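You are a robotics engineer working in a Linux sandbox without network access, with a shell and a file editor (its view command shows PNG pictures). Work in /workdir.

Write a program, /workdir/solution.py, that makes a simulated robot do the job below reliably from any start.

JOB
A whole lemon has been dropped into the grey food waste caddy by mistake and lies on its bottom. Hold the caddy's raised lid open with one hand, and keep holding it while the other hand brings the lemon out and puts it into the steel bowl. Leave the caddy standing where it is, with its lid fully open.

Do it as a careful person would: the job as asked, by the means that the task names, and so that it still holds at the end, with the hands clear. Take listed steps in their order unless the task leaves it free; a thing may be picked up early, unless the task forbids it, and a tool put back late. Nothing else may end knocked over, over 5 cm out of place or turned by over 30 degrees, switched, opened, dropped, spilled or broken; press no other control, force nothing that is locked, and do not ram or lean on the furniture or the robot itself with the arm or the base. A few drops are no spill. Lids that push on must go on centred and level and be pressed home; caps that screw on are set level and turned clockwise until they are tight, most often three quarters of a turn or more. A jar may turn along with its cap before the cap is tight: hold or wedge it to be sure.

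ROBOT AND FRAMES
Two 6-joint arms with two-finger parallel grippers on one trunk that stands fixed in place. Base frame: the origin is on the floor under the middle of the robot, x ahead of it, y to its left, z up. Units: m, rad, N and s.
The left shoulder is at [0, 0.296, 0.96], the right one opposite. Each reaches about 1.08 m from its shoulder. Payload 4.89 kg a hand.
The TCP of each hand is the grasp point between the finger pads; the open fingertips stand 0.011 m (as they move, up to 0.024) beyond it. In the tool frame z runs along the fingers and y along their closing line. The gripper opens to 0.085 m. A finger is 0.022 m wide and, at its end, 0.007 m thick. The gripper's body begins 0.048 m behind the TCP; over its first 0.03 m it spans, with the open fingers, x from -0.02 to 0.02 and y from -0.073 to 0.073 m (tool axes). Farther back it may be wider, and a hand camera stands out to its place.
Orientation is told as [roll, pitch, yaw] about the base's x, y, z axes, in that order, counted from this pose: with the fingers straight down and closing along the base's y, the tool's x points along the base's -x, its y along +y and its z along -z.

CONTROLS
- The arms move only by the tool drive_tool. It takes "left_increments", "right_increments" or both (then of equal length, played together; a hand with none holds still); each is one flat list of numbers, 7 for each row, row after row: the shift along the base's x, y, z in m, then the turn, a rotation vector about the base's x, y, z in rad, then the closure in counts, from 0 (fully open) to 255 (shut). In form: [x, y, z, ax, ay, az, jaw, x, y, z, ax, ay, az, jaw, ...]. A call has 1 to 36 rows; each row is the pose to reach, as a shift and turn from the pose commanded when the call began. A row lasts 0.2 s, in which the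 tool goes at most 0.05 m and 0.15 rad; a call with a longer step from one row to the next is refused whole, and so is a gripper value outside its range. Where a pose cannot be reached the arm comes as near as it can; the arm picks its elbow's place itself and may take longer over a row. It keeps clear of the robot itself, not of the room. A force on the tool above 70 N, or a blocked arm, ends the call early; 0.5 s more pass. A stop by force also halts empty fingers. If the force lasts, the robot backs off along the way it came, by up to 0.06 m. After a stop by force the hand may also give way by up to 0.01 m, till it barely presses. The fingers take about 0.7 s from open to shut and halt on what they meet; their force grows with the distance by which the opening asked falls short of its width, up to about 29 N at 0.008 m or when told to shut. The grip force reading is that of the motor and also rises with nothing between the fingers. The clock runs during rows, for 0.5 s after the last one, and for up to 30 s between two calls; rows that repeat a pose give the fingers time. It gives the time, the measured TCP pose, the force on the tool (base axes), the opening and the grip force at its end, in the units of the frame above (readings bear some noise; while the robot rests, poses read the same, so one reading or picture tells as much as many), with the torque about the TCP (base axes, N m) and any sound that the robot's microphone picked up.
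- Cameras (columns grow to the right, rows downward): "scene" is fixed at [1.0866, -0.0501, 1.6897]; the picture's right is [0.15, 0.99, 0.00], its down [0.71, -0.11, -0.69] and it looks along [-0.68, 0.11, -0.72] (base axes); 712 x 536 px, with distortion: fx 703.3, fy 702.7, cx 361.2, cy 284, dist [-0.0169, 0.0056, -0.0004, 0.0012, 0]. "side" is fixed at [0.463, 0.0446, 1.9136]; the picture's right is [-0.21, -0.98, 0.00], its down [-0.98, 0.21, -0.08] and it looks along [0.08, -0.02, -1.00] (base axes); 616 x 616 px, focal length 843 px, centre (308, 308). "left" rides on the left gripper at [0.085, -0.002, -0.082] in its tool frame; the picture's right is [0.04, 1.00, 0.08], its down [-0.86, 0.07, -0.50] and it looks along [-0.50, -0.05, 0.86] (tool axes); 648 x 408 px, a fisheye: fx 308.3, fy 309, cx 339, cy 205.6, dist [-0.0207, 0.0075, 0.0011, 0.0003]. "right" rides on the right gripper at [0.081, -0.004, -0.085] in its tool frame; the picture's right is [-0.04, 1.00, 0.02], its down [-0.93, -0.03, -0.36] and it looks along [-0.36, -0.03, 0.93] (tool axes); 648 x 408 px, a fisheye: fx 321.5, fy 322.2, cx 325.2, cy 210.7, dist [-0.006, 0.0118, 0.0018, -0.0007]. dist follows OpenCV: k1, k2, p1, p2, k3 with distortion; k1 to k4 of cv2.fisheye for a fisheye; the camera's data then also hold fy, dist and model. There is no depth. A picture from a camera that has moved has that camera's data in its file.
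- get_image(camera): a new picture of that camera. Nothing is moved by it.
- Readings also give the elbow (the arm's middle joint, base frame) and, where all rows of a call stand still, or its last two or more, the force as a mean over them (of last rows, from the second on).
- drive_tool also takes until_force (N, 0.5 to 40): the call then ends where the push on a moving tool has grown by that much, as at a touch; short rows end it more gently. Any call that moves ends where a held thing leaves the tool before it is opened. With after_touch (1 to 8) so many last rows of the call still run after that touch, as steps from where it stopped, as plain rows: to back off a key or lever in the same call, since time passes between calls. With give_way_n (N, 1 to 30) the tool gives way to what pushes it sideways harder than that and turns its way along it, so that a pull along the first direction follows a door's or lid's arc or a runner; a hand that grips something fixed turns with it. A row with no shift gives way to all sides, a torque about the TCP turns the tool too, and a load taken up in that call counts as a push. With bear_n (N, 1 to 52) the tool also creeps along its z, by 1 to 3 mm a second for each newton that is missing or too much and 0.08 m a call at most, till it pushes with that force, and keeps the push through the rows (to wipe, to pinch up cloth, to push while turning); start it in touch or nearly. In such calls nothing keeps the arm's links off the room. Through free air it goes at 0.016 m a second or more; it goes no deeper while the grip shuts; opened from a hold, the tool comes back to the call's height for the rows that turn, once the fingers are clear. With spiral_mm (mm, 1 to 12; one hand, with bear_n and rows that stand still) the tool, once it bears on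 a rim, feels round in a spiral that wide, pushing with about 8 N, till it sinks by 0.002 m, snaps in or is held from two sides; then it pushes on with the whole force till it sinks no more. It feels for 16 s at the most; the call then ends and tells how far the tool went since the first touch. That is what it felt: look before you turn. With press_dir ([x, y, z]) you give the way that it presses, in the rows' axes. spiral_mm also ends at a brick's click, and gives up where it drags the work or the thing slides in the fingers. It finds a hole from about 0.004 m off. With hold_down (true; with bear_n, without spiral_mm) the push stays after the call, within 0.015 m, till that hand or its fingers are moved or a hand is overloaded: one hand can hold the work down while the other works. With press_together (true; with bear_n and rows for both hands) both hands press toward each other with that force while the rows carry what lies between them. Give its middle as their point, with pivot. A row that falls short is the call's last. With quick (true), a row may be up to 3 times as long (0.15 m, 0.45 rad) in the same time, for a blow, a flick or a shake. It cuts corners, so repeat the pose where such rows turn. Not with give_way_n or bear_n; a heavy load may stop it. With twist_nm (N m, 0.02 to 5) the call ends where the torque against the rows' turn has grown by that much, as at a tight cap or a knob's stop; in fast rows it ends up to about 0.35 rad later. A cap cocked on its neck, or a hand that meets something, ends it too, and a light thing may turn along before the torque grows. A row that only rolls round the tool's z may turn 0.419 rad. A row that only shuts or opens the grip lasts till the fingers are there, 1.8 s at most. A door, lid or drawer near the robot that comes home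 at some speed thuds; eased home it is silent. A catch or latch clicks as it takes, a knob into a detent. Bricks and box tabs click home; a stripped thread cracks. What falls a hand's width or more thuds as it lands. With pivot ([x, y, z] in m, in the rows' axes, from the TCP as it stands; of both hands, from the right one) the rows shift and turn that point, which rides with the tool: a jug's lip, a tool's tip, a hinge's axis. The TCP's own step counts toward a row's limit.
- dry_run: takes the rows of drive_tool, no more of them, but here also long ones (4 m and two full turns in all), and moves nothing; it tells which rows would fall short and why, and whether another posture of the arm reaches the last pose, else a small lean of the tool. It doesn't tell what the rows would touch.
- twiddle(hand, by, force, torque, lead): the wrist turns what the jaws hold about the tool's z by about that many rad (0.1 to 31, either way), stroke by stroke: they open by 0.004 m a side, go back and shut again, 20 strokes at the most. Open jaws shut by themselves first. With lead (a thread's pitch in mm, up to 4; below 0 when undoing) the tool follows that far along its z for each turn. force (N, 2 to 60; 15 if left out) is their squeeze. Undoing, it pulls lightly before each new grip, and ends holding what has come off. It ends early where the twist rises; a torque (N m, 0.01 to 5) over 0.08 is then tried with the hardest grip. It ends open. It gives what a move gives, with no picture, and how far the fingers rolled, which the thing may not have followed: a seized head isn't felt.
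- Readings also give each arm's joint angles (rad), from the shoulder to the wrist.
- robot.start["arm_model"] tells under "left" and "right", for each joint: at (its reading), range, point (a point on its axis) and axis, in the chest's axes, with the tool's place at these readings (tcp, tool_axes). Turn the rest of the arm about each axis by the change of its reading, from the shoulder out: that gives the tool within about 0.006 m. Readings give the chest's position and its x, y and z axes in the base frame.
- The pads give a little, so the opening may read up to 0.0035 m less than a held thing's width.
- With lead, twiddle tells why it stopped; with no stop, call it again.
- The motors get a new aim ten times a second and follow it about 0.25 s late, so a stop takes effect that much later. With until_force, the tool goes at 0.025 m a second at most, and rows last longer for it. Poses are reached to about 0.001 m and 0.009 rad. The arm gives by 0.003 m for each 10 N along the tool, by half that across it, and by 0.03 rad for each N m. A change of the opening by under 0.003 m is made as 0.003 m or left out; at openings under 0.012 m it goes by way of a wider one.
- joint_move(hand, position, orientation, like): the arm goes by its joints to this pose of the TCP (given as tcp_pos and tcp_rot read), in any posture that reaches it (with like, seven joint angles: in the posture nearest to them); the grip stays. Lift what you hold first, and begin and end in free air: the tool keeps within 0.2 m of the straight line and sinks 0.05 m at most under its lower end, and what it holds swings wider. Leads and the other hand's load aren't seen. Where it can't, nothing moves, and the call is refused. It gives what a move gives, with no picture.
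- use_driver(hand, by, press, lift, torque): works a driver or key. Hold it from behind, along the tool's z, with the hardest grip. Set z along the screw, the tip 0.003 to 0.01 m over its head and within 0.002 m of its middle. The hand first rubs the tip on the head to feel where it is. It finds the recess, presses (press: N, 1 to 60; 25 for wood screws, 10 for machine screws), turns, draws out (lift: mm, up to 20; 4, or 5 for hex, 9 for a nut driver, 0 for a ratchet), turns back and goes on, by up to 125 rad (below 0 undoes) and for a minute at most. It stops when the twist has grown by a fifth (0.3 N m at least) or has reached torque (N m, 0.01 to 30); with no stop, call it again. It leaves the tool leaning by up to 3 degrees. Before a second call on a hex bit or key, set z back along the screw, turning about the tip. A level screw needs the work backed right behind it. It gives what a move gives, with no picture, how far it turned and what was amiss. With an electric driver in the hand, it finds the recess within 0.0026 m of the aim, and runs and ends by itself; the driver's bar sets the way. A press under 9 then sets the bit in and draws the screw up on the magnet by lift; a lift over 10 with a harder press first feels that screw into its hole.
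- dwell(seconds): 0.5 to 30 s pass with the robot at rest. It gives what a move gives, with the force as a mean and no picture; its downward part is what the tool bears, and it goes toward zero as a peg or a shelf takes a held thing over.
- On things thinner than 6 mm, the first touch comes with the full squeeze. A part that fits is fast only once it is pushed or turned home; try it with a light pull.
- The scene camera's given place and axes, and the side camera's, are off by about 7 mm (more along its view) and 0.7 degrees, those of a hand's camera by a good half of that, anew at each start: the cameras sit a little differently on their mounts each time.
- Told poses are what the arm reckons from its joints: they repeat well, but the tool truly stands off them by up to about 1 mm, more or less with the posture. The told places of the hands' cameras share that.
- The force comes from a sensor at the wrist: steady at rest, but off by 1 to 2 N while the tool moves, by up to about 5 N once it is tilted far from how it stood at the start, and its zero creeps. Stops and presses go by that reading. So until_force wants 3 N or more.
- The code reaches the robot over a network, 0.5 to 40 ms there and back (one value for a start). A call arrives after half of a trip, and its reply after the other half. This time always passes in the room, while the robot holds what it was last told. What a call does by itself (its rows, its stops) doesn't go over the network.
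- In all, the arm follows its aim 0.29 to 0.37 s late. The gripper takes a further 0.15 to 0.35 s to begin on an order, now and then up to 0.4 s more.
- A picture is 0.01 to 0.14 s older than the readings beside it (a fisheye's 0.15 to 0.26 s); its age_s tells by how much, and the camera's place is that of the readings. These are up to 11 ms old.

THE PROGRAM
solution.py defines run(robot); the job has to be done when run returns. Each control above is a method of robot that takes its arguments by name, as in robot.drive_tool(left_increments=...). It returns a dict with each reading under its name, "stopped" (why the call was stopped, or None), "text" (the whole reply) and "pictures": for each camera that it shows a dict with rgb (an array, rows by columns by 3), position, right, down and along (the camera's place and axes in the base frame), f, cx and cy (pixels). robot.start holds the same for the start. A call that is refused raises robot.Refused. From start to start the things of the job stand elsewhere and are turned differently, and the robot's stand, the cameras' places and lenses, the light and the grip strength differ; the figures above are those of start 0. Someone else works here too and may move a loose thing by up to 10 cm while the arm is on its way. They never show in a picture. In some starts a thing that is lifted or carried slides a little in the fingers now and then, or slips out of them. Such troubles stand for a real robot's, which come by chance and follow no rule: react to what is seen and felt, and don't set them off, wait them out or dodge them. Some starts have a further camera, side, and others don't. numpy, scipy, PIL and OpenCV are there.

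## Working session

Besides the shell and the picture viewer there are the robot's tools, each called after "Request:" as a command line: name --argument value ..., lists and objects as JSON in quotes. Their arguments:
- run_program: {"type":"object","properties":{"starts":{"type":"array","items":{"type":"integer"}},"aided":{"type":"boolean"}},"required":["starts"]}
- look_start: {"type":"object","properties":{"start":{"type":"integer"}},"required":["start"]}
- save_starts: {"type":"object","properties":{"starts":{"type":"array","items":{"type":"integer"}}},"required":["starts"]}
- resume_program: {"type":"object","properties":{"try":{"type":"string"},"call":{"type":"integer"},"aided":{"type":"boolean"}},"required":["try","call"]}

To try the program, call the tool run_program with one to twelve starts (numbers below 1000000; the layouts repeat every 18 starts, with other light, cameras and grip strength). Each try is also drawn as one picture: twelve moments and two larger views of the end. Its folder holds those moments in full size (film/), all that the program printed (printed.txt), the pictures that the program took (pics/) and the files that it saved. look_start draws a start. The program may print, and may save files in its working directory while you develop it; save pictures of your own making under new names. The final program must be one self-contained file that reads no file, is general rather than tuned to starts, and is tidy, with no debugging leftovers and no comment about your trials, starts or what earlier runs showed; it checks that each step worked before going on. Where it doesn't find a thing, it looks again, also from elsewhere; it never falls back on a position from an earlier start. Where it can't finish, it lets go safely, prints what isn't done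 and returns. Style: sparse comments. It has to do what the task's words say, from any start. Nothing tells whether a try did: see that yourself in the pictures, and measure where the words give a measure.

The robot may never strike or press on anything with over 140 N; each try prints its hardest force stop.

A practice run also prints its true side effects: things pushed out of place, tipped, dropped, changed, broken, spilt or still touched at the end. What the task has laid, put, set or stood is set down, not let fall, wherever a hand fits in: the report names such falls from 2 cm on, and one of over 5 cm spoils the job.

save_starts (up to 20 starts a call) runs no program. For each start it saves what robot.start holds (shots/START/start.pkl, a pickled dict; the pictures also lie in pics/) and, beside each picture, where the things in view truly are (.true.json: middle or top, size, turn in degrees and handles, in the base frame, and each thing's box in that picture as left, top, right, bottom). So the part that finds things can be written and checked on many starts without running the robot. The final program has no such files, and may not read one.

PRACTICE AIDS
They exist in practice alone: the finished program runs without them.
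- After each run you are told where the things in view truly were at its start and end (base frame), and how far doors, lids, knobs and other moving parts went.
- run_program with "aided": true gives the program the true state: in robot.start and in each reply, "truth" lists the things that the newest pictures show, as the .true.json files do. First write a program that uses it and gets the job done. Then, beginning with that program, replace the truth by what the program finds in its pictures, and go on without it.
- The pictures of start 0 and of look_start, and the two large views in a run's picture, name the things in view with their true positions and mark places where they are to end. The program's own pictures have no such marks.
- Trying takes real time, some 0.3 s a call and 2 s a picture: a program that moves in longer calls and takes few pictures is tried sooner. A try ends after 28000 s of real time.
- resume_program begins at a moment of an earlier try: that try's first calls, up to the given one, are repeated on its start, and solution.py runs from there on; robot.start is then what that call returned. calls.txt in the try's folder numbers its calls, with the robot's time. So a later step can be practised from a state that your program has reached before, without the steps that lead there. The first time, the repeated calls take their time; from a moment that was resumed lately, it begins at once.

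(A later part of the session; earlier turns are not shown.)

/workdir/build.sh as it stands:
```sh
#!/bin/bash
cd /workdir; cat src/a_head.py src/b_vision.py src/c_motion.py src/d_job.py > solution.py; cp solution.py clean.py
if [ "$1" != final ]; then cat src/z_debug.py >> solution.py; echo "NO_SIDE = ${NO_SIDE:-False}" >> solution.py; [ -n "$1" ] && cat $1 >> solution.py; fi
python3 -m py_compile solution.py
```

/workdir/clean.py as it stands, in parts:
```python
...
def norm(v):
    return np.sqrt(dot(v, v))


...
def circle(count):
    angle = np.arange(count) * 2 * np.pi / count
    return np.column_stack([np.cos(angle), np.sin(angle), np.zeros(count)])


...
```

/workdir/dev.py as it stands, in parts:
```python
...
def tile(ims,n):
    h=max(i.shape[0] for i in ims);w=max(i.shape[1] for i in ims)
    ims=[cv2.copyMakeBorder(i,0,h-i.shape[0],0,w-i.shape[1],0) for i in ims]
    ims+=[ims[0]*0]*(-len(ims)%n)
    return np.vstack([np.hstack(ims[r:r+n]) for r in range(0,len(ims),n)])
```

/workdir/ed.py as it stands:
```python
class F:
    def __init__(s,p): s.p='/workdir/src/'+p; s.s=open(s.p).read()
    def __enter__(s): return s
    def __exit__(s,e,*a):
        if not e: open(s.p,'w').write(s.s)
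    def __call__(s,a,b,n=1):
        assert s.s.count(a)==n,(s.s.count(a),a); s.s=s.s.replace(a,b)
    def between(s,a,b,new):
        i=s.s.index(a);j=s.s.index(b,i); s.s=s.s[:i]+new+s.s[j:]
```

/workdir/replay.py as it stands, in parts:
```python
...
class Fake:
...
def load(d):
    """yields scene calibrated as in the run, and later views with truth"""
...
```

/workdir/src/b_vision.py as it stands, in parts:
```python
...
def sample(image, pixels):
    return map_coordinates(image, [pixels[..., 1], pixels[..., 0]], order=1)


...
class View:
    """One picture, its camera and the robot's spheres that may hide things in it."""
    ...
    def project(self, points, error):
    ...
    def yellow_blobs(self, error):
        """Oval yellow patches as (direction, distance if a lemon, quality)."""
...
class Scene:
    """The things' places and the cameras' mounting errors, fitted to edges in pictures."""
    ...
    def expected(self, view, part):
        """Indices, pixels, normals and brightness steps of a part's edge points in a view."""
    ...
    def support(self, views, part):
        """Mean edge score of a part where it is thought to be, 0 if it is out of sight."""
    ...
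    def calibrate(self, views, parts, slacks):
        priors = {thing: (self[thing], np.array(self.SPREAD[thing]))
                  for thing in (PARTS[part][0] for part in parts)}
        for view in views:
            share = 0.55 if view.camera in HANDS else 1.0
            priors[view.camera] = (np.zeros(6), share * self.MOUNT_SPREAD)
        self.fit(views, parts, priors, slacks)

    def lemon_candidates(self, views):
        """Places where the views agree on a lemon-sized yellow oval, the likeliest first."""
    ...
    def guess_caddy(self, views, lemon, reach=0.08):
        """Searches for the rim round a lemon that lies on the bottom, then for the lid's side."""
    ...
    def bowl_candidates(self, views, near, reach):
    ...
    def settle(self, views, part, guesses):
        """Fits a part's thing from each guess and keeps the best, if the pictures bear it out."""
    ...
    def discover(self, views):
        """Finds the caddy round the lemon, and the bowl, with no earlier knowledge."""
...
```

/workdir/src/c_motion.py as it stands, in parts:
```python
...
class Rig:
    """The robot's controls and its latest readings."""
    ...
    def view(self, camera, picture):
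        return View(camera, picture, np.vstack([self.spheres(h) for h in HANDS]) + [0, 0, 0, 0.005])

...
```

View /tmp/a110.png

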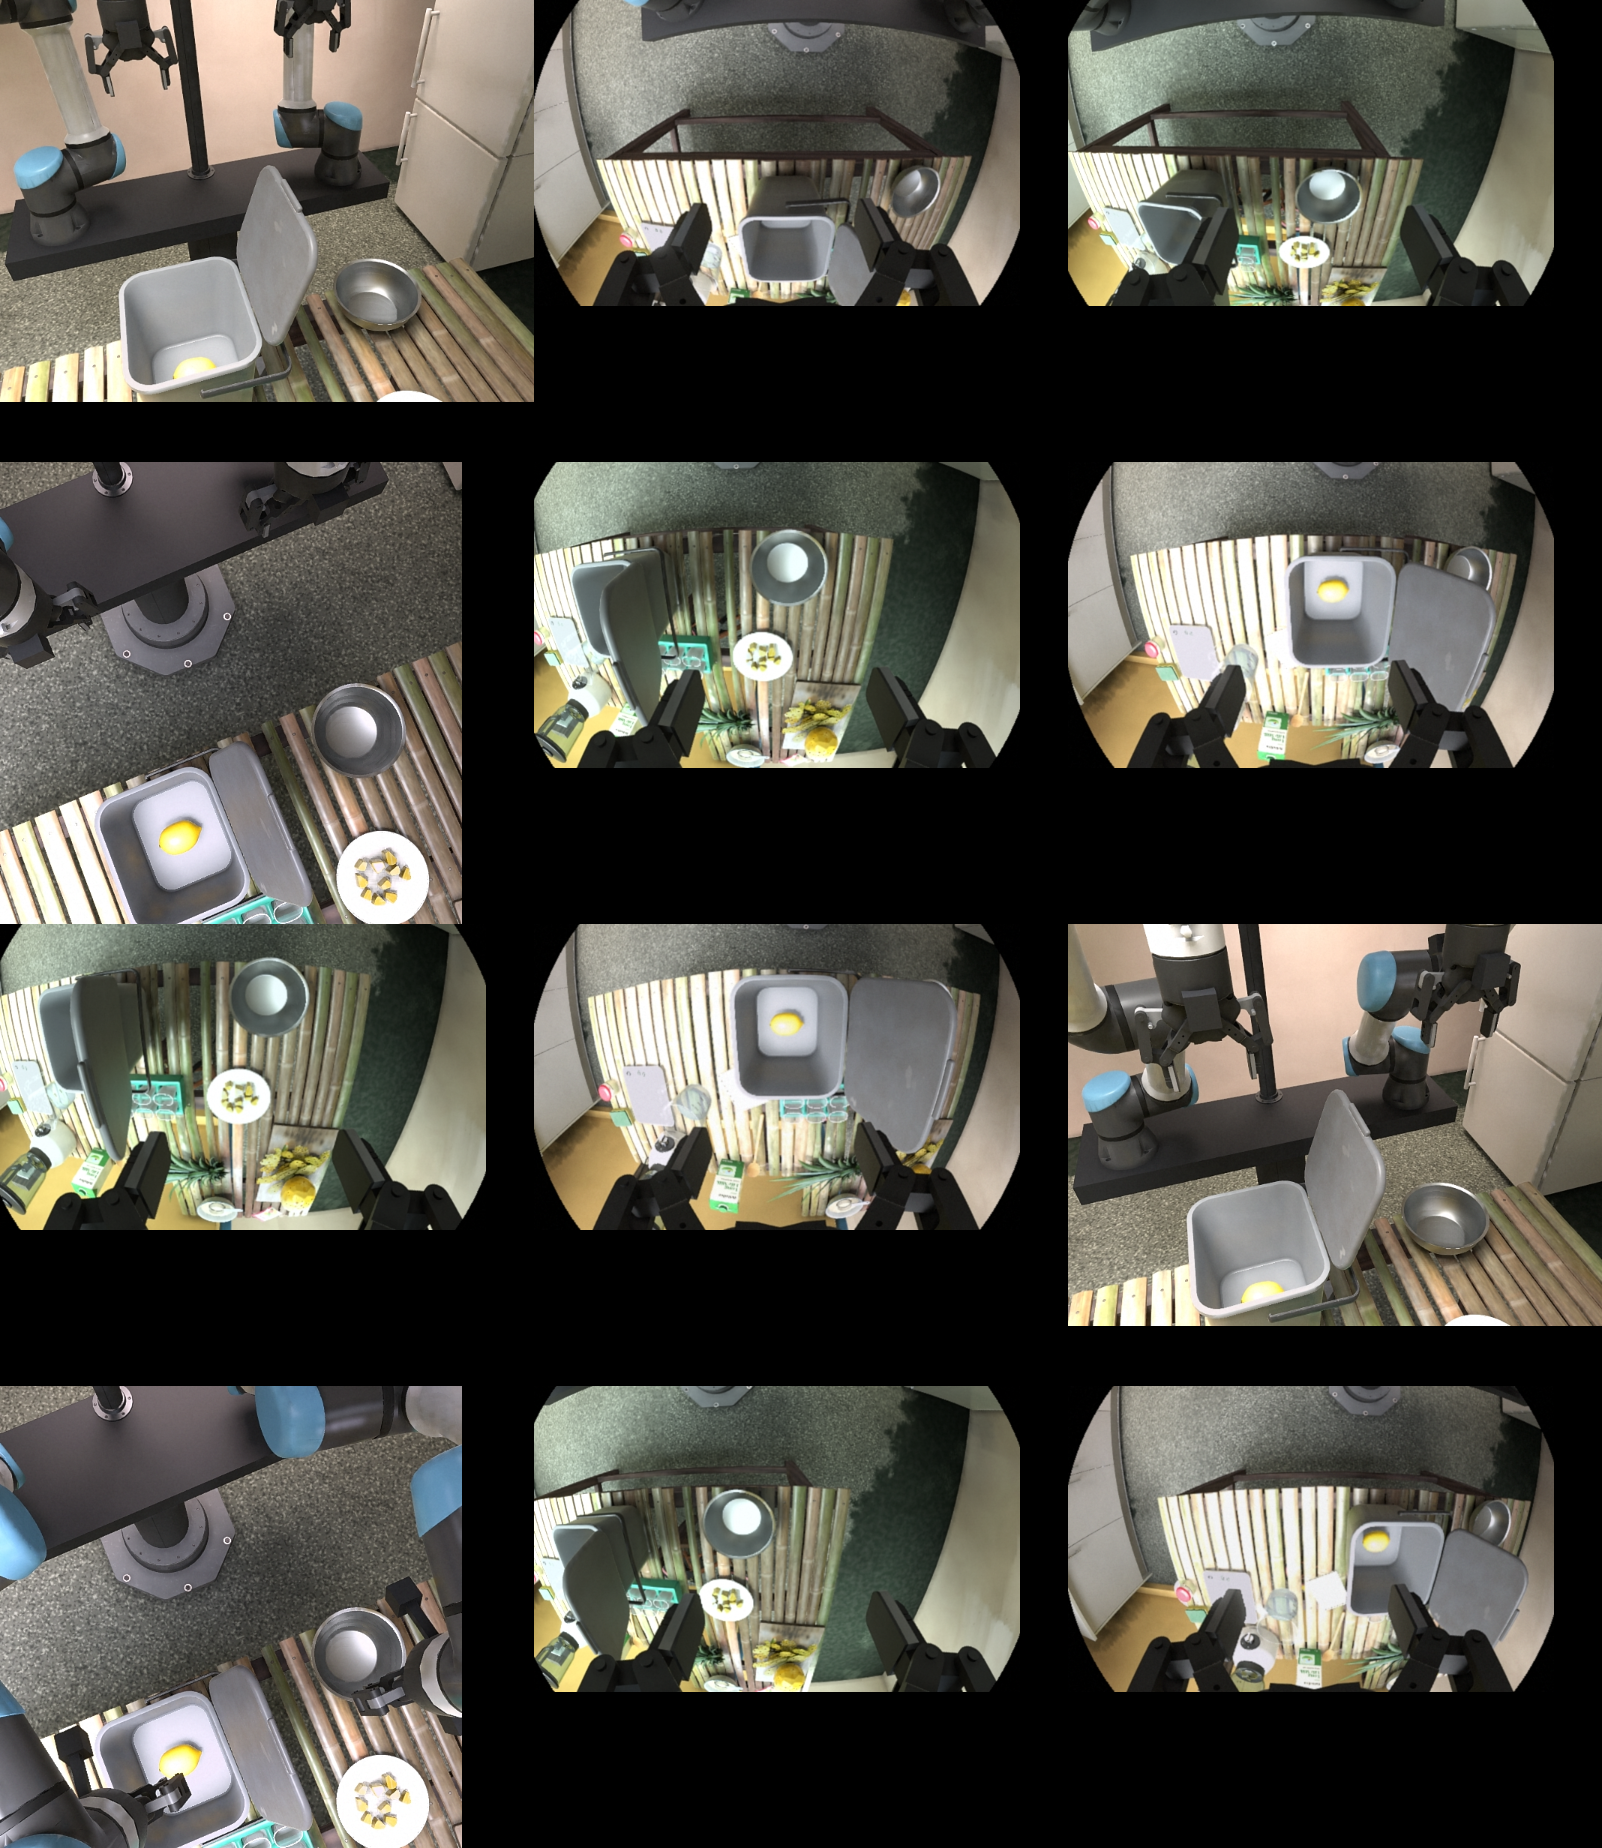

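```bash
cd /workdir && cat > single_test.py <<'EOF'
import os; os.environ['OMP_NUM_THREADS']='1'; os.environ['OPENBLAS_NUM_THREADS']='1'
from replay import *
import json
def first(d):
    L=pickle.load(open(f'{d}/log.pkl','rb'))
    rig=S.Rig(Fake(L[0][2]));views=[rig.view(*e) for e in L[0][2]['pictures'].items()];n0=len(views)
    for nm,k,r in L:
        if nm in('drive_tool','dwell'): rig.reading=r
        if nm=='get_image': views.append(rig.view(k['camera'],r['pictures'][k['camera']]))
        if len(views)==n0+2: break
    T=[t for n,k,r in L for t in r.get('truth') or [] if t['name']=='lemon']
    if T: lem=np.array(T[0]['centre'])
    else:
        l=[x for x in open(d+'/log.txt') if 'calibrate' in x][-1]; lem=np.array(json.loads(l.split('lemon ')[1].split(']')[0]+']')[:3])
    return views,lem
DS={}
for d in sorted(glob.glob('/workdir/runs/0*_start*')):
    if os.path.exists(d+'/log.pkl') and int(d.split('/')[-1][:3])>=10: DS[d.split('start')[-1]]=d
if __name__=='__main__':
  for d in DS.values():
    views,lem=first(d); s=d.split('/')[-1]
    for v in views:
        b=[x for x in v.yellow_blobs(np.zeros(6)) if S.norm(np.cross(lem-v.origin,x[0]))<.04]
        s+=f" {v.camera[:2]}:"+(f"{S.norm(lem-v.origin)/b[0][1]:.2f}/q{b[0][2]:.2f}" if b else '    -     ')
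    print(s)
EOF
python3 single_test.py
```

```text
017_start6 sc:0.98/q0.79 ri:0.49/q0.63 le:    -      si:0.96/q0.69 le:    -      ri:1.03/q0.87
017_start8 sc:0.97/q0.81 ri:0.68/q0.73 le:    -      si:0.97/q0.73 le:    -      ri:1.04/q0.79
017_start0 sc:0.86/q0.82 ri:0.50/q0.69 le:    -      si:1.01/q0.76 le:    -      ri:0.99/q0.81
017_start10 sc:0.52/q0.74 ri:0.56/q0.59 le:    -      si:0.95/q0.78 le:    -      ri:1.02/q0.77
025_start20 sc:    -      ri:    -      le:    -      si:0.97/q0.83 le:    -      ri:1.06/q0.77
020_start21 sc:0.70/q0.35 ri:    -      le:    -      si:1.02/q0.58 le:    -      ri:1.05/q0.56
026_start22 sc:1.04/q0.61 ri:0.50/q0.46 le:    -      si:1.03/q0.70 le:    -      ri:1.05/q0.71
025_start23 sc:0.97/q0.80 ri:0.94/q0.86 le:    -      si:1.03/q0.85 le:    -      ri:0.99/q0.85
020_start24 sc:0.73/q0.66 ri:1.03/q0.74 le:    -      si:1.04/q0.74 le:    -      ri:1.02/q0.77
025_start25 sc:0.97/q0.80 ri:    -      le:    -      si:1.06/q0.74 le:    -      ri:1.04/q0.74
026_start26 sc:0.90/q0.73 ri:0.57/q0.49 le:    -      si:1.05/q0.84 le:    -      ri:1.05/q0.86
020_start27 sc:0.93/q0.60 ri:1.04/q0.61 le:    -      si:0.96/q0.65 le:    -      ri:1.02/q0.61
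026_start28 sc:0.89/q0.64 ri:1.00/q0.69 le:    -      si:0.97/q0.74 le:    -      ri:0.99/q0.72
025_start29 sc:0.57/q0.71 ri:    -      le:    -      si:1.05/q0.86 le:    -      ri:1.06/q0.78
019_start30 sc:0.72/q0.76 ri:0.47/q0.69 le:    -      si:0.99/q0.75 le:    -      ri:1.01/q0.90
019_start31 sc:1.05/q0.60 ri:0.48/q0.55 le:    -      si:1.01/q0.61 le:    -      ri:1.06/q0.69
019_start32 sc:0.90/q0.62 ri:1.09/q0.75 le:0.46/q0.53 si:1.02/q0.75 le:    -      ri:1.08/q0.83
027_start100 sc:1.03/q0.59 ri:    -      le:    -      si:1.04/q0.72 le:    -      ri:1.00/q0.85
027_start101 sc:0.95/q0.85 ri:0.39/q0.60 le:    -      si:1.02/q0.73 le:    -      ri:1.05/q0.84
027_start102 sc:1.04/q0.59 ri:    -      le:    -      si:1.05/q0.54 le:    -      ri:1.04/q0.75
027_start103 sc:0.93/q0.63 ri:0.96/q0.58 le:    -      si:0.93/q0.69 le:    -      ri:1.01/q0.62
027_start104 sc:0.73/q0.65 ri:0.64/q0.68 le:0.50/q0.51 si:0.92/q0.77 le:    -      ri:0.99/q0.72
027_start105 sc:0.93/q0.74 ri:0.47/q0.54 le:    -      si:0.98/q0.82 le:    -      ri:1.04/q0.66
027_start106 sc:0.95/q0.76 ri:0.61/q0.58 le:    -      si:0.98/q0.79 le:    -      ri:1.05/q0.71
027_start107 sc:0.62/q0.75 ri:0.62/q0.59 le:    -      si:1.00/q0.72 le:    -      ri:1.05/q0.73
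027_start108 sc:1.02/q0.76 ri:0.57/q0.59 le:    -      si:0.97/q0.80 le:    -      ri:1.03/q0.76
027_start109 sc:1.08/q0.75 ri:0.90/q0.68 le:    -      si:0.67/q0.79 le:    -      ri:1.01/q0.70
027_start110 sc:    -      ri:    -      le:    -      si:1.01/q0.59 le:    -      ri:    -     
027_start111 sc:1.04/q0.78 ri:    -      le:    -      si:1.03/q0.70 le:    -      ri:1.01/q0.70
```

```bash
cd /workdir && python3 - <<'EOF'
from single_test import *
ims=[]
for d,k in(('027_start110',-1),('027_start110',0),('027_start110',3),('020_start21',-1),('025_start20',0)):
    views,lem=first('runs/'+d); v=views[k]
    c=v.project(lem,np.zeros(6)).astype(int); print(d,c,[(v.project(v.origin+b[0],np.zeros(6)).astype(int).tolist(),round(b[1],2),round(float(b[2]),2)) for b in v.yellow_blobs(np.zeros(6))])
    y=v.yellow[c[1]-45:c[1]+45,c[0]-45:c[0]+45]
    ims.append(cv2.resize(cv2.applyColorMap(np.clip(y*255+40,0,255).astype(np.uint8),cv2.COLORMAP_JET),None,fx=4,fy=4,interpolation=0))
    if k==-1: print(np.round(v.yellow[c[1]-24:c[1]+24:4,c[0]-28:c[0]+28:4],2))
cv2.imwrite('/tmp/y.png',tile(ims,5))
EOF
```

```text
027_start110 [355 175] [([167, 400], np.float64(1.19), 0.15)]
[[-0.04 -0.04 -0.04 -0.04 -0.04 -0.04 -0.05 -0.04 -0.04 -0.05 -0.05 -0.05
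  -0.05 -0.05]
 [-0.04 -0.04 -0.04 -0.04 -0.04  0.    0.07  0.1   0.06 -0.01 -0.05 -0.05
  -0.05 -0.05]
 [-0.04 -0.04 -0.04  0.1   0.36  0.51  0.58  0.6   0.58  0.47  0.13 -0.05
  -0.05 -0.05]
 [-0.04 -0.04  0.15  0.55  0.56  0.54  0.53  0.55  0.56  0.61  0.53  0.08
  -0.05 -0.06]
 [-0.04 -0.01  0.45  0.47  0.36  0.32  0.33  0.35  0.37  0.42  0.54  0.4
  -0.   -0.05]
 [-0.04  0.08  0.44  0.32  0.17  0.11  0.14  0.17  0.2   0.27  0.42  0.5
   0.08 -0.05]
 [-0.04  0.04  0.33  0.22  0.07 -0.    0.03  0.09  0.13  0.2   0.36  0.25
  -0.04 -0.05]
 [-0.04 -0.04  0.16  0.21  0.1   0.06  0.06  0.08  0.13  0.21  0.27  0.01
  -0.05 -0.05]
 [-0.05 -0.04 -0.02  0.13  0.15  0.12  0.12  0.14  0.18  0.18  0.02 -0.04
  -0.04 -0.05]
 [-0.05 -0.05 -0.04 -0.03  0.01  0.06  0.09  0.08  0.03 -0.03 -0.05 -0.05
  -0.05 -0.05]
 [-0.05 -0.05 -0.04 -0.05 -0.05 -0.04 -0.04 -0.05 -0.05 -0.05 -0.05 -0.05
  -0.05 -0.06]
 [-0.05 -0.06 -0.05 -0.05 -0.05 -0.05 -0.05 -0.05 -0.05 -0.05 -0.06 -0.06
  -0.06 -0.06]]
027_start110 [259 493] []
027_start110 [238 505] [([239, 499], np.float64(1.09), 0.59), ([520, 578], np.float64(3.8), 0.34), ([540, 548], np.float64(3.59), 0.33), ([520, 530], np.float64(3.69), 0.27)]
020_start21 [369 164] [([365, 163], np.float64(0.56), 0.56), ([451, 90], np.float64(1.54), 0.15)]
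[[0.07 0.07 0.07 0.07 0.07 0.07 0.07 0.07 0.06 0.06 0.07 0.06 0.06 0.06]
 [0.07 0.07 0.07 0.07 0.07 0.07 0.09 0.08 0.08 0.07 0.07 0.06 0.06 0.06]
 [0.07 0.07 0.07 0.07 0.09 0.15 0.24 0.29 0.26 0.16 0.08 0.06 0.06 0.06]
 [0.07 0.07 0.08 0.24 0.47 0.57 0.61 0.64 0.64 0.58 0.32 0.08 0.06 0.06]
 [0.07 0.07 0.32 0.6  0.63 0.66 0.67 0.7  0.69 0.69 0.6  0.27 0.07 0.06]
 [0.07 0.14 0.59 0.66 0.64 0.62 0.62 0.62 0.62 0.63 0.66 0.51 0.13 0.06]
 [0.08 0.27 0.66 0.62 0.54 0.46 0.5  0.53 0.55 0.59 0.63 0.41 0.07 0.06]
 [0.07 0.28 0.63 0.57 0.39 0.16 0.33 0.45 0.5  0.56 0.57 0.2  0.06 0.06]
 [0.07 0.12 0.49 0.55 0.45 0.35 0.39 0.43 0.49 0.55 0.37 0.08 0.06 0.06]
 [0.07 0.07 0.19 0.46 0.49 0.46 0.47 0.5  0.48 0.33 0.1  0.06 0.07 0.06]
 [0.07 0.07 0.07 0.11 0.23 0.3  0.28 0.22 0.14 0.07 0.06 0.06 0.06 0.06]
 [0.07 0.07 0.07 0.07 0.07 0.07 0.07 0.07 0.06 0.06 0.06 0.06 0.06 0.06]]
025_start20 [240 496] [([61, 504], np.float64(1.5), 0.14)]
```

View /tmp/y.png

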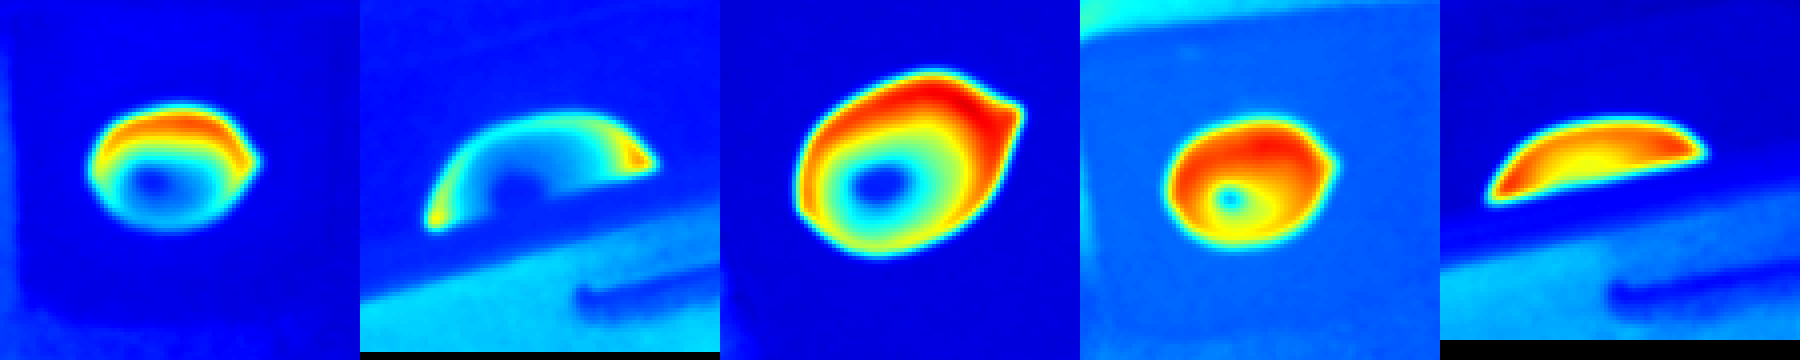

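Request:
save_starts --starts '[200,201,202,203,204,205,206,207,208,209,210,211,212,213,214,215,216,217,218,219]'

```text
shots/200: start.pkl, pics/000_scene.true.json, pics/000_right.true.json, pics/000_left.true.json, pics/000_side.true.json
shots/201: start.pkl, pics/000_scene.true.json, pics/000_right.true.json, pics/000_left.true.json, pics/000_side.true.json
shots/202: start.pkl, pics/000_scene.true.json, pics/000_right.true.json, pics/000_left.true.json, pics/000_side.true.json
shots/203: start.pkl, pics/000_scene.true.json, pics/000_right.true.json, pics/000_left.true.json, pics/000_side.true.json
shots/204: start.pkl, pics/000_scene.true.json, pics/000_right.true.json, pics/000_left.true.json, pics/000_side.true.json
shots/205: start.pkl, pics/000_scene.true.json, pics/000_right.true.json, pics/000_left.true.json, pics/000_side.true.json
shots/206: start.pkl, pics/000_scene.true.json, pics/000_right.true.json, pics/000_left.true.json, pics/000_side.true.json
shots/207: start.pkl, pics/000_scene.true.json, pics/000_right.true.json, pics/000_left.true.json, pics/000_side.true.json
shots/208: start.pkl, pics/000_scene.true.json, pics/000_right.true.json, pics/000_left.true.json, pics/000_side.true.json
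shots/209: start.pkl, pics/000_scene.true.json, pics/000_right.true.json, pics/000_left.true.json, pics/000_side.true.json
shots/210: start.pkl, pics/000_scene.true.json, pics/000_right.true.json, pics/000_left.true.json, pics/000_side.true.json
shots/211: start.pkl, pics/000_scene.true.json, pics/000_right.true.json, pics/000_left.true.json, pics/000_side.true.json
shots/212: start.pkl, pics/000_scene.true.json, pics/000_right.true.json, pics/000_left.true.json, pics/000_side.true.json
shots/213: start.pkl, pics/000_scene.true.json, pics/000_right.true.json, pics/000_left.true.json, pics/000_side.true.json
shots/214: start.pkl, pics/000_scene.true.json, pics/000_right.true.json, pics/000_left.true.json, pics/000_side.true.json
shots/215: start.pkl, pics/000_scene.true.json, pics/000_right.true.json, pics/000_left.true.json, pics/000_side.true.json
shots/216: start.pkl, pics/000_scene.true.json, pics/000_right.true.json, pics/000_left.true.json, pics/000_side.true.json
shots/217: start.pkl, pics/000_scene.true.json, pics/000_right.true.json, pics/000_left.true.json, pics/000_side.true.json
shots/218: start.pkl, pics/000_scene.true.json, pics/000_right.true.json, pics/000_left.true.json, pics/000_side.true.json
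shots/219: start.pkl, pics/000_scene.true.json, pics/000_right.true.json, pics/000_left.true.json, pics/000_side.true.json
```

```bash
cd /workdir && ls shots/200 shots/200/pics; cat shots/200/pics/*scene.true.json | head -c 900
```

```text
shots/200:
pics
start.pkl

shots/200/pics:
000_left.json
000_left.png
000_left.true.json
000_right.json
000_right.png
000_right.true.json
000_scene.json
000_scene.png
000_scene.true.json
000_side.json
000_side.png
000_side.true.json
{"time_s": 0.0, "things": [{"name": "food waste caddy lid", "centre": [0.678, -0.018, 1.142], "handles": [[0.679, 0.013, 1.245]], "moves": "turns", "axis": [-1.0, 0.03, 0.0], "pivot": [0.677, -0.056, 1.046], "now": 108.0, "shut_open": [0.0, 108.0], "box": [293, 182, 413, 446]}, {"name": "lemon", "centre": [0.674, -0.158, 0.875], "size": [0.084, 0.058, 0.057], "yaw": -92.0, "tilt": 0, "foot_top_z": [0.847, 0.903], "box": [201, 471, 257, 493]}, {"name": "steel scraps bowl", "centre": [0.627, 0.228, 0.878], "size": [0.178, 0.174, 0.072], "yaw": 107.0, "tilt": 0, "foot_top_z": [0.842, 0.914], "box": [436, 329, 566, 434]}, {"name": "food waste caddy handle", "centre": [0.677, -0.058, 1.007], "handles": [[0.678, -0.022, 1.005]], "moves": "turns", "axis": [1.0, -0.03, 0.0], "pivot": [0.674, -0.158, 1.014], "now": -94.0, "shut_open": [-94.0, 94.0], "box": [238, 325, 376, 523]}]}
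```

Request:
save_starts --starts '[220,221,222,223,224,225,226,227,228,229,230,231,232,233,234,235,236,237,238,239]'

```text
shots/220: start.pkl, pics/000_scene.true.json, pics/000_right.true.json, pics/000_left.true.json, pics/000_side.true.json
shots/221: start.pkl, pics/000_scene.true.json, pics/000_right.true.json, pics/000_left.true.json, pics/000_side.true.json
shots/222: start.pkl, pics/000_scene.true.json, pics/000_right.true.json, pics/000_left.true.json, pics/000_side.true.json
shots/223: start.pkl, pics/000_scene.true.json, pics/000_right.true.json, pics/000_left.true.json, pics/000_side.true.json
shots/224: start.pkl, pics/000_scene.true.json, pics/000_right.true.json, pics/000_left.true.json, pics/000_side.true.json
shots/225: start.pkl, pics/000_scene.true.json, pics/000_right.true.json, pics/000_left.true.json, pics/000_side.true.json
shots/226: start.pkl, pics/000_scene.true.json, pics/000_right.true.json, pics/000_left.true.json, pics/000_side.true.json
shots/227: start.pkl, pics/000_scene.true.json, pics/000_right.true.json, pics/000_left.true.json, pics/000_side.true.json
shots/228: start.pkl, pics/000_scene.true.json, pics/000_right.true.json, pics/000_left.true.json, pics/000_side.true.json
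shots/229: start.pkl, pics/000_scene.true.json, pics/000_right.true.json, pics/000_left.true.json, pics/000_side.true.json
shots/230: start.pkl, pics/000_scene.true.json, pics/000_right.true.json, pics/000_left.true.json, pics/000_side.true.json
shots/231: start.pkl, pics/000_scene.true.json, pics/000_right.true.json, pics/000_left.true.json, pics/000_side.true.json
shots/232: start.pkl, pics/000_scene.true.json, pics/000_right.true.json, pics/000_left.true.json, pics/000_side.true.json
shots/233: start.pkl, pics/000_scene.true.json, pics/000_right.true.json, pics/000_left.true.json, pics/000_side.true.json
shots/234: start.pkl, pics/000_scene.true.json, pics/000_right.true.json, pics/000_left.true.json, pics/000_side.true.json
shots/235: start.pkl, pics/000_scene.true.json, pics/000_right.true.json, pics/000_left.true.json, pics/000_side.true.json
shots/236: start.pkl, pics/000_scene.true.json, pics/000_right.true.json, pics/000_left.true.json, pics/000_side.true.json
shots/237: start.pkl, pics/000_scene.true.json, pics/000_right.true.json, pics/000_left.true.json, pics/000_side.true.json
shots/238: start.pkl, pics/000_scene.true.json, pics/000_right.true.json, pics/000_left.true.json, pics/000_side.true.json
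shots/239: start.pkl, pics/000_scene.true.json, pics/000_right.true.json, pics/000_left.true.json, pics/000_side.true.json
```

Request:
save_starts --starts '[5240,5241,5242,5243,5244,5245,5246,5247,5248,5249,5250,5251,5252,5253,5254,5255,5256,5257,5258,5259]'

```text
shots/5240: start.pkl, pics/000_scene.true.json, pics/000_right.true.json, pics/000_left.true.json, pics/000_side.true.json
shots/5241: start.pkl, pics/000_scene.true.json, pics/000_right.true.json, pics/000_left.true.json, pics/000_side.true.json
shots/5242: start.pkl, pics/000_scene.true.json, pics/000_right.true.json, pics/000_left.true.json, pics/000_side.true.json
shots/5243: start.pkl, pics/000_scene.true.json, pics/000_right.true.json, pics/000_left.true.json, pics/000_side.true.json
shots/5244: start.pkl, pics/000_scene.true.json, pics/000_right.true.json, pics/000_left.true.json, pics/000_side.true.json
shots/5245: start.pkl, pics/000_scene.true.json, pics/000_right.true.json, pics/000_left.true.json, pics/000_side.true.json
shots/5246: start.pkl, pics/000_scene.true.json, pics/000_right.true.json, pics/000_left.true.json, pics/000_side.true.json
shots/5247: start.pkl, pics/000_scene.true.json, pics/000_right.true.json, pics/000_left.true.json, pics/000_side.true.json
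shots/5248: start.pkl, pics/000_scene.true.json, pics/000_right.true.json, pics/000_left.true.json, pics/000_side.true.json
shots/5249: start.pkl, pics/000_scene.true.json, pics/000_right.true.json, pics/000_left.true.json, pics/000_side.true.json
shots/5250: start.pkl, pics/000_scene.true.json, pics/000_right.true.json, pics/000_left.true.json, pics/000_side.true.json
shots/5251: start.pkl, pics/000_scene.true.json, pics/000_right.true.json, pics/000_left.true.json, pics/000_side.true.json
shots/5252: start.pkl, pics/000_scene.true.json, pics/000_right.true.json, pics/000_left.true.json, pics/000_side.true.json
shots/5253: start.pkl, pics/000_scene.true.json, pics/000_right.true.json, pics/000_left.true.json, pics/000_side.true.json
shots/5254: start.pkl, pics/000_scene.true.json, pics/000_right.true.json, pics/000_left.true.json, pics/000_side.true.json
shots/5255: start.pkl, pics/000_scene.true.json, pics/000_right.true.json, pics/000_left.true.json, pics/000_side.true.json
shots/5256: start.pkl, pics/000_scene.true.json, pics/000_right.true.json, pics/000_left.true.json, pics/000_side.true.json
shots/5257: start.pkl, pics/000_scene.true.json, pics/000_right.true.json, pics/000_left.true.json, pics/000_side.true.json
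shots/5258: start.pkl, pics/000_scene.true.json, pics/000_right.true.json, pics/000_left.true.json, pics/000_side.true.json
shots/5259: start.pkl, pics/000_scene.true.json, pics/000_right.true.json, pics/000_left.true.json, pics/000_side.true.json
```

Request:
save_starts --starts '[700260,700261,700262,700263,700264,700265,700266,700267,700268,700269,700270,700271,700272,700273,700274,700275,700276,700277,700278,700279]'

```text
shots/700260: start.pkl, pics/000_scene.true.json, pics/000_right.true.json, pics/000_left.true.json, pics/000_side.true.json
shots/700261: start.pkl, pics/000_scene.true.json, pics/000_right.true.json, pics/000_left.true.json, pics/000_side.true.json
shots/700262: start.pkl, pics/000_scene.true.json, pics/000_right.true.json, pics/000_left.true.json, pics/000_side.true.json
shots/700263: start.pkl, pics/000_scene.true.json, pics/000_right.true.json, pics/000_left.true.json, pics/000_side.true.json
shots/700264: start.pkl, pics/000_scene.true.json, pics/000_right.true.json, pics/000_left.true.json, pics/000_side.true.json
shots/700265: start.pkl, pics/000_scene.true.json, pics/000_right.true.json, pics/000_left.true.json, pics/000_side.true.json
shots/700266: start.pkl, pics/000_scene.true.json, pics/000_right.true.json, pics/000_left.true.json, pics/000_side.true.json
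shots/700267: start.pkl, pics/000_scene.true.json, pics/000_right.true.json, pics/000_left.true.json, pics/000_side.true.json
shots/700268: start.pkl, pics/000_scene.true.json, pics/000_right.true.json, pics/000_left.true.json, pics/000_side.true.json
shots/700269: start.pkl, pics/000_scene.true.json, pics/000_right.true.json, pics/000_left.true.json, pics/000_side.true.json
shots/700270: start.pkl, pics/000_scene.true.json, pics/000_right.true.json, pics/000_left.true.json, pics/000_side.true.json
shots/700271: start.pkl, pics/000_scene.true.json, pics/000_right.true.json, pics/000_left.true.json, pics/000_side.true.json
shots/700272: start.pkl, pics/000_scene.true.json, pics/000_right.true.json, pics/000_left.true.json, pics/000_side.true.json
shots/700273: start.pkl, pics/000_scene.true.json, pics/000_right.true.json, pics/000_left.true.json, pics/000_side.true.json
shots/700274: start.pkl, pics/000_scene.true.json, pics/000_right.true.json, pics/000_left.true.json, pics/000_side.true.json
shots/700275: start.pkl, pics/000_scene.true.json, pics/000_right.true.json, pics/000_left.true.json, pics/000_side.true.json
shots/700276: start.pkl, pics/000_scene.true.json, pics/000_right.true.json, pics/000_left.true.json, pics/000_side.true.json
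shots/700277: start.pkl, pics/000_scene.true.json, pics/000_right.true.json, pics/000_left.true.json, pics/000_side.true.json
shots/700278: start.pkl, pics/000_scene.true.json, pics/000_right.true.json, pics/000_left.true.json, pics/000_side.true.json
shots/700279: start.pkl, pics/000_scene.true.json, pics/000_right.true.json, pics/000_left.true.json, pics/000_side.true.json
```

```bash
cd /workdir && cat > light.py <<'EOF'
from replay import *
import json,os
R=[]
for d in glob.glob('shots/*'):
    st=pickle.load(open(d+'/start.pkl','rb')); row=[int(d[6:])]; crops=[]
    T=[t for c in st['pictures'] for t in json.load(open(f'{d}/pics/000_{c}.true.json'))['things'] if t['name']=='lemon']
    if not T: print('no lemon',d); continue
    lem=np.array(T[0]['centre'])
    for c in('scene','side'):
        v=S.View(c,st['pictures'][c],None); p=v.project(lem+np.vstack([r*S.circle(20) for r in(.008,.016)]),np.zeros(6))
        row.append(round(float(np.median(S.sample(v.yellow,p))),2))
    for c in('scene','side','right','left'):
        m=st['pictures'][c]['rgb']; m=m[m.shape[0]//2:]; row.append(int(m.mean()))
    m=st['pictures']['right']['rgb'][60:140,250:400].mean((0,1)); row.append(round(float((min(m[0],.3*m[0]+.7*m[1])-m[2])/(m.max()+25)),2))
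    row.append(round(float((st['pictures']['right']['rgb'][200:].min(2)>240).mean()),2))
    R.append(row)
print('start yS ySide mS mSide mR mL castR blownR')
for k,s in((2,1),(5,1),(5,-1),(3,1),(7,1),(7,-1),(8,-1)): print(k,s,sorted(R,key=lambda r:s*r[k])[:4])
EOF
python3 light.py
```

```text
start yS ySide mS mSide mR mL castR blownR
2 1 [[218, 0.65, 0.0, 139, 101, 119, 102, 0.08, 0.01], [5242, 0.32, 0.26, 141, 80, 93, 119, 0.1, 0.0], [2, 0.26, 0.34, 121, 112, 104, 96, 0.13, 0.0], [700261, 0.29, 0.34, 127, 137, 119, 99, 0.04, 0.05]]
5 1 [[700275, 0.59, 0.57, 84, 114, 79, 83, 0.1, 0.0], [5259, 0.53, 0.59, 90, 114, 79, 86, 0.06, 0.0], [238, 0.54, 0.63, 114, 73, 82, 83, 0.05, 0.0], [212, 0.61, 0.77, 109, 128, 83, 75, 0.11, 0.0]]
5 -1 [[5255, 0.26, 0.41, 138, 124, 144, 99, 0.1, 0.04], [227, 0.71, 0.65, 129, 137, 128, 107, 0.12, 0.01], [19, 0.61, 0.6, 122, 123, 125, 100, 0.17, 0.0], [201, 0.44, 0.53, 120, 126, 120, 85, 0.21, 0.02]]
3 1 [[5244, 0.06, 0.57, 72, 106, 101, 94, 0.09, 0.02], [700264, 0.73, 0.81, 76, 105, 90, 90, 0.05, 0.02], [200, 0.05, 0.67, 79, 70, 103, 77, 0.06, 0.01], [700275, 0.59, 0.57, 84, 114, 79, 83, 0.1, 0.0]]
7 1 [[237, 0.57, 0.58, 124, 91, 101, 96, -0.01, 0.0], [231, 0.62, 0.54, 109, 106, 86, 88, 0.0, 0.0], [700265, 0.29, 0.75, 123, 79, 102, 85, -0.0, 0.0], [205, 0.57, 0.73, 118, 115, 101, 105, -0.0, 0.0]]
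7 -1 [[201, 0.44, 0.53, 120, 126, 120, 85, 0.21, 0.02], [14, 0.06, 0.68, 102, 100, 99, 98, 0.2, 0.01], [16, 0.54, 0.75, 115, 78, 110, 104, 0.2, 0.02], [5241, 0.54, 0.59, 121, 93, 111, 109, 0.19, 0.01]]
8 -1 [[700261, 0.29, 0.34, 127, 137, 119, 99, 0.04, 0.05], [5255, 0.26, 0.41, 138, 124, 144, 99, 0.1, 0.04], [700278, 0.62, 0.63, 98, 83, 104, 88, 0.09, 0.03], [211, 0.41, 0.63, 98, 113, 107, 79, 0.08, 0.03]]
```

```bash
cd /workdir && python3 - <<'EOF'
from ed import F
with F('b_vision.py') as f:
    f('np.arange(0.2, 0.75, 0.075)','np.linspace(0.15, 0.83, 12) ** 2')
    f('''        """Places where the views agree on a lemon-sized yellow oval, the likeliest first."""''','''        """Places of lemon-sized yellow ovals, first those that several views agree on."""''')
    f('''        ranked = []
        for pair''','''        ranked = [(quality ** 2, eye + distance * ray) for _, eye, ray, distance, quality in sights]
        for pair''')
    f('self.lemon_candidates(views)[:3]','self.lemon_candidates(views)[:5]')
with F('d_job.py') as f:
    f('(0.68, 0.16), (0.5, 0.32), (0.72, 0.34)','(0.64, 0.16), (0.53, 0.32), (0.68, 0.32)')
EOF
./build.sh; cat > disc_test.py <<'EOF'
from single_test import *
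from multiprocessing import Pool
def one(d):
    views,lem=first(d); s=d.split('/')[-1]
    for mode in('all','single'):
        vs=views
        if mode=='single':
            vs=[views[0],*views[-2:]]
            for v in vs[:2]: v.yellow_blobs=lambda e:[]
        sc=S.Scene(['scene','side','left','right']); t=time.process_time(); c=sc.lemon_candidates(vs)
        k=[i for i,p in enumerate(c) if S.norm(p-lem)<.06]
        ok=sc.discover(vs)
        s+=f" | {mode} rank {k[:1]} {ok} {time.process_time()-t:.0f}s"+(f" err {np.round((sc['lemon'][:3]-lem)*1000).astype(int)} scale {sc['caddy'][4]:.2f} tub {sc.support(vs,'tub'):.2f} bowl {sc.support(vs,'bowl'):.2f} {sc['bowl'][:2].round(2)}" if ok else '')
    return s
if __name__=='__main__':
    ds=[d for d in DS.values() if len(sys.argv)<2 or d.split('/')[-1][:3] in sys.argv]
    with Pool(2) as p:
        for s in p.imap(one,ds): print(s,flush=True)
EOF
python3 disc_test.py
```

```text
017_start6 | all rank [0] True 6s err [ 3 -6  4] scale 0.94 tub 0.91 bowl 0.93 [0.59 0.1 ] | single rank [0] True 3s err [ 3 -6  5] scale 0.94 tub 0.91 bowl 0.95 [0.59 0.1 ]
017_start8 | all rank [0] True 6s err [ 2 -4  4] scale 0.92 tub 0.90 bowl 0.91 [0.54 0.16] | single rank [0] True 3s err [ 3 -5  9] scale 0.91 tub 0.91 bowl 0.82 [0.54 0.15]
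017_start0 | all rank [0] True 6s err [ 0 -7 -1] scale 0.92 tub 0.88 bowl 0.91 [0.62 0.21] | single rank [0] True 3s err [ 0 -8 -8] scale 0.93 tub 0.90 bowl 0.92 [0.62 0.22]
017_start10 | all rank [0] True 6s err [-1 -4  1] scale 0.94 tub 0.86 bowl 0.83 [0.59 0.24] | single rank [0] True 3s err [-7  0 26] scale 0.90 tub 0.71 bowl 0.70 [0.59 0.23]
025_start20 | all rank [0] True 6s err [ 4 -4 -2] scale 1.06 tub 0.90 bowl 0.89 [0.63 0.23] | single rank [0] False 8s
020_start21 | all rank [0] True 6s err [ 2 -5  1] scale 1.07 tub 0.92 bowl 0.91 [0.58 0.21] | single rank [0] True 3s err [-4 -4 11] scale 1.05 tub 0.81 bowl 0.86 [0.57 0.21]
026_start22 | all rank [0] True 7s err [ 0 -2 -1] scale 0.96 tub 0.90 bowl 0.88 [0.57 0.4 ] | single rank [0] False 3s
025_start23 | all rank [0] True 6s err [ 0 -5  0] scale 1.01 tub 0.89 bowl 0.89 [0.63 0.12] | single rank [0] True 3s err [-1 -4 -1] scale 1.00 tub 0.88 bowl 0.90 [0.63 0.13]
020_start24 | all rank [0] True 6s err [-4 -5  6] scale 0.94 tub 0.91 bowl 0.93 [0.58 0.1 ] | single rank [0] True 3s err [-3 -2 12] scale 0.92 tub 0.90 bowl 0.94 [0.58 0.1 ]
025_start25 | all rank [0] True 6s err [-3 -5 -1] scale 1.06 tub 0.88 bowl 0.87 [0.57 0.37] | single rank [0] True 3s err [-4 -6 -1] scale 1.06 tub 0.88 bowl 0.88 [0.57 0.37]
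026_start26 | all rank [0] True 6s err [ 1 -6  1] scale 0.92 tub 0.90 bowl 0.92 [0.54 0.15] | single rank [0] True 3s err [ 0 -5  6] scale 0.91 tub 0.89 bowl 0.92 [0.54 0.15]
020_start27 | all rank [0] True 6s err [ 4 -8  3] scale 1.07 tub 0.91 bowl 0.90 [0.67 0.17] | single rank [0] True 3s err [ 4 -8  5] scale 1.07 tub 0.89 bowl 0.89 [0.67 0.17]
026_start28 | all rank [0] True 6s err [-3 -6  3] scale 0.94 tub 0.90 bowl 0.88 [0.59 0.23] | single rank [0] True 3s err [-2 -7  0] scale 0.95 tub 0.92 bowl 0.88 [0.59 0.24]
025_start29 | all rank [0] True 5s err [ 0 -4  2] scale 1.00 tub 0.86 bowl 0.88 [0.57 0.23] | single rank [0] True 3s err [ 0 -5 -3] scale 1.01 tub 0.84 bowl 0.89 [0.57 0.23]
019_start30 | all rank [0] True 6s err [ 3 -2 -2] scale 1.01 tub 0.85 bowl 0.85 [0.58 0.14] | single rank [0] True 3s err [ 1 -4 -6] scale 1.01 tub 0.84 bowl 0.86 [0.58 0.15]
019_start31 | all rank [0] True 5s err [ 1 -4  9] scale 1.06 tub 0.89 bowl 0.87 [0.59 0.27] | single rank [0] True 3s err [ 4 -7 -3] scale 1.08 tub 0.86 bowl 0.85 [0.59 0.28]
019_start32 | all rank [0] True 7s err [-1 -8  2] scale 1.03 tub 0.88 bowl 0.84 [0.55 0.31] | single rank [0] False 9s
027_start100 | all rank [0] True 6s err [-1 -5  4] scale 0.95 tub 0.91 bowl 0.87 [0.59 0.23] | single rank [0] True 3s err [-1 -6 -3] scale 0.96 tub 0.93 bowl 0.86 [0.59 0.24]
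027_start101 | all rank [0] True 5s err [ 3 -2 -1] scale 1.00 tub 0.90 bowl 0.90 [0.57 0.22] | single rank [0] True 3s err [ 2 -2  3] scale 0.99 tub 0.89 bowl 0.93 [0.57 0.22]
027_start102 | all rank [0] True 6s err [ 0 -2  0] scale 1.01 tub 0.93 bowl 0.87 [0.57 0.14] | single rank [0] True 3s err [-1  0  5] scale 1.00 tub 0.92 bowl 0.85 [0.57 0.14]
027_start103 | all rank [0] True 6s err [ 1  0 -2] scale 1.06 tub 0.90 bowl 0.84 [0.59 0.27] | single rank [0] True 3s err [0 0 0] scale 1.05 tub 0.90 bowl 0.82 [0.59 0.27]
027_start104 | all rank [0] True 6s err [-3  0  1] scale 1.03 tub 0.88 bowl 0.87 [0.55 0.31] | single rank [0] True 3s err [-4  2  4] scale 1.03 tub 0.86 bowl 0.88 [0.55 0.31]
027_start105 | all rank [0] True 6s err [-1 -4  1] scale 0.96 tub 0.91 bowl 0.88 [0.53 0.26] | single rank [0] True 3s err [-1 -4  2] scale 0.96 tub 0.91 bowl 0.87 [0.53 0.26]
027_start106 | all rank [0] True 6s err [1 1 3] scale 0.96 tub 0.89 bowl 0.91 [0.58 0.14] | single rank [] False 2s
027_start107 | all rank [0] True 6s err [ 3 -3 -3] scale 0.97 tub 0.90 bowl 0.89 [0.6  0.16] | single rank [0] True 3s err [ 1 -2  1] scale 0.97 tub 0.91 bowl 0.86 [0.6  0.16]
027_start108 | all rank [0] True 6s err [ 2 -5 -1] scale 0.92 tub 0.92 bowl 0.92 [0.62 0.21] | single rank [0] True 3s err [ 0 -7  1] scale 0.92 tub 0.91 bowl 0.90 [0.62 0.21]
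027_start109 | all rank [0] True 6s err [ 1 -3 -2] scale 0.96 tub 0.89 bowl 0.90 [0.52 0.25] | single rank [0] True 3s err [ 5 -5 -1] scale 0.97 tub 0.86 bowl 0.74 [0.53 0.25]
027_start110 | all rank [0] True 5s err [-1 -2 -4] scale 1.06 tub 0.91 bowl 0.87 [0.63 0.23] | single rank [0] False 3s
027_start111 | all rank [0] True 6s err [ 7 -1 -7] scale 1.06 tub 0.94 bowl 0.89 [0.58 0.21] | single rank [0] True 3s err [ 9 -1 -7] scale 1.06 tub 0.93 bowl 0.88 [0.58 0.21]
```

```bash
cd /workdir && python3 - <<'EOF'
from single_test import *
np.set_printoptions(precision=3,suppress=True)
for d in('027_start106','025_start20','026_start22','019_start32','027_start110'):
    views,lem=first('runs/'+d); v=views[-1]
    print(d,S.norm(lem-v.origin).round(3),v.project(lem,np.zeros(6)).astype(int),[(v.project(v.origin+b[0],np.zeros(6)).astype(int).tolist(),float(round(b[1],3)),round(float(b[2]),2)) for b in v.yellow_blobs(np.zeros(6))][:4])
    vs=[views[0],*views[-2:]]
    for v in vs[:2]: v.yellow_blobs=lambda e:[]
    sc=S.Scene(['scene','side','left','right']); p=sc.lemon_candidates(vs)[0]
    sc.state['lemon']=np.array([*p,0,1]); sc.state['caddy']=sc.guess_caddy(vs,p); print('  ',p-lem,sc['caddy'])
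    for k in range(2): sc.calibrate(vs,['tub','lid'],(.016,.005,0)); print('  ',sc['caddy'],[round(float(sc.support([v],'tub')),2) for v in vs])
    b=sc.bowl_candidates(vs,np.array([.6,0,sc['caddy'][2],1]),.6); sc.ENOUGH={'bowl':0}; sc.settle(vs,'bowl',b); print('  bowl',sc['bowl'],[(len(sc.expected(v,'bowl')[0]),round(float(sc.support([v],'bowl')),2)) for v in vs])
EOF
```

```text
027_start106 0.553 [375 142] [([378, 145], 0.487, 0.72), ([183, 400], 1.032, 0.19), ([497, 97], 1.126, 0.14), ([339, 79], 1.549, 0.13)]
   [-0.011  0.002  0.065] [ 0.63  -0.179  0.913  0.     0.895  1.885]
   [ 0.617 -0.171  0.902 -0.006  0.894  1.888] [0.9, 0.0, 0.88]
   [ 0.617 -0.172  0.893 -0.003  0.901  1.89 ] [0.9, 0.0, 0.88]
  bowl [0.823 0.106 0.893 0.964] [(144, 0.59), (131, 0.32), (0, 0.0)]
025_start20 0.577 [352 166] [([350, 168], 0.547, 0.76), ([159, 397], 1.235, 0.2), ([579, 161], 0.526, 0.18), ([443, 132], 1.708, 0.14)]
   [-0.006 -0.005  0.029] [ 0.662 -0.151  0.871  0.     1.     1.885]
   [ 0.669 -0.156  0.858 -0.039  1.032  1.91 ] [0.32, 0.92, 0.87]
   [ 0.674 -0.158  0.843 -0.034  1.062  1.891] [0.58, 0.93, 0.87]
  bowl [0.625 0.227 0.842 0.993] [(122, 0.65), (144, 0.94), (63, 0.88)]
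026_start22 0.584 [392 140] [([392, 140], 0.545, 0.71), ([552, 311], 0.87, 0.39), ([470, 90], 1.613, 0.3), ([465, 68], 1.312, 0.26)]
   [-0.009 -0.009  0.037] [ 0.606 -0.091  0.87   0.105  0.895  1.885]
   [ 0.614 -0.085  0.855  0.115  0.927  1.819] [0.43, 0.89, 0.89]
   [ 0.617 -0.08   0.842  0.111  0.953  1.885] [0.41, 0.86, 0.89]
  bowl [0.56  0.393 0.842 0.99 ] [(130, 0.39), (144, 0.94), (56, 0.93)]
019_start32 0.559 [374  99] [([372, 100], 0.521, 0.83), ([57, 295], 0.162, 0.39), ([160, 392], 0.662, 0.36), ([521, 342], 1.75, 0.32)]
   [-0.005 -0.004  0.037] [ 0.588 -0.186  0.874 -0.105  1.035  1.885]
   [ 0.584 -0.174  0.87  -0.061  1.029  1.871] [0.86, 0.0, 0.46]
   [ 0.579 -0.172  0.869 -0.056  1.035  1.856] [0.84, 0.0, 0.46]
  bowl [0.542 0.329 0.869 1.01 ] [(123, 0.78), (144, 0.42), (7, 0.0)]
027_start110 0.578 [355 175] [([352, 170], 0.521, 0.47), ([166, 399], 1.02, 0.19)]
   [-0.024 -0.008  0.052] [ 0.655 -0.158  0.894  0.     0.965  1.885]
   [ 0.658 -0.161  0.872 -0.031  1.001  1.821] [0.47, 0.93, 0.84]
   [ 0.664 -0.157  0.856 -0.039  1.039  1.853] [0.43, 0.96, 0.84]
  bowl [0.614 0.221 0.855 0.982] [(123, 0.35), (144, 0.89), (68, 0.91)]
```

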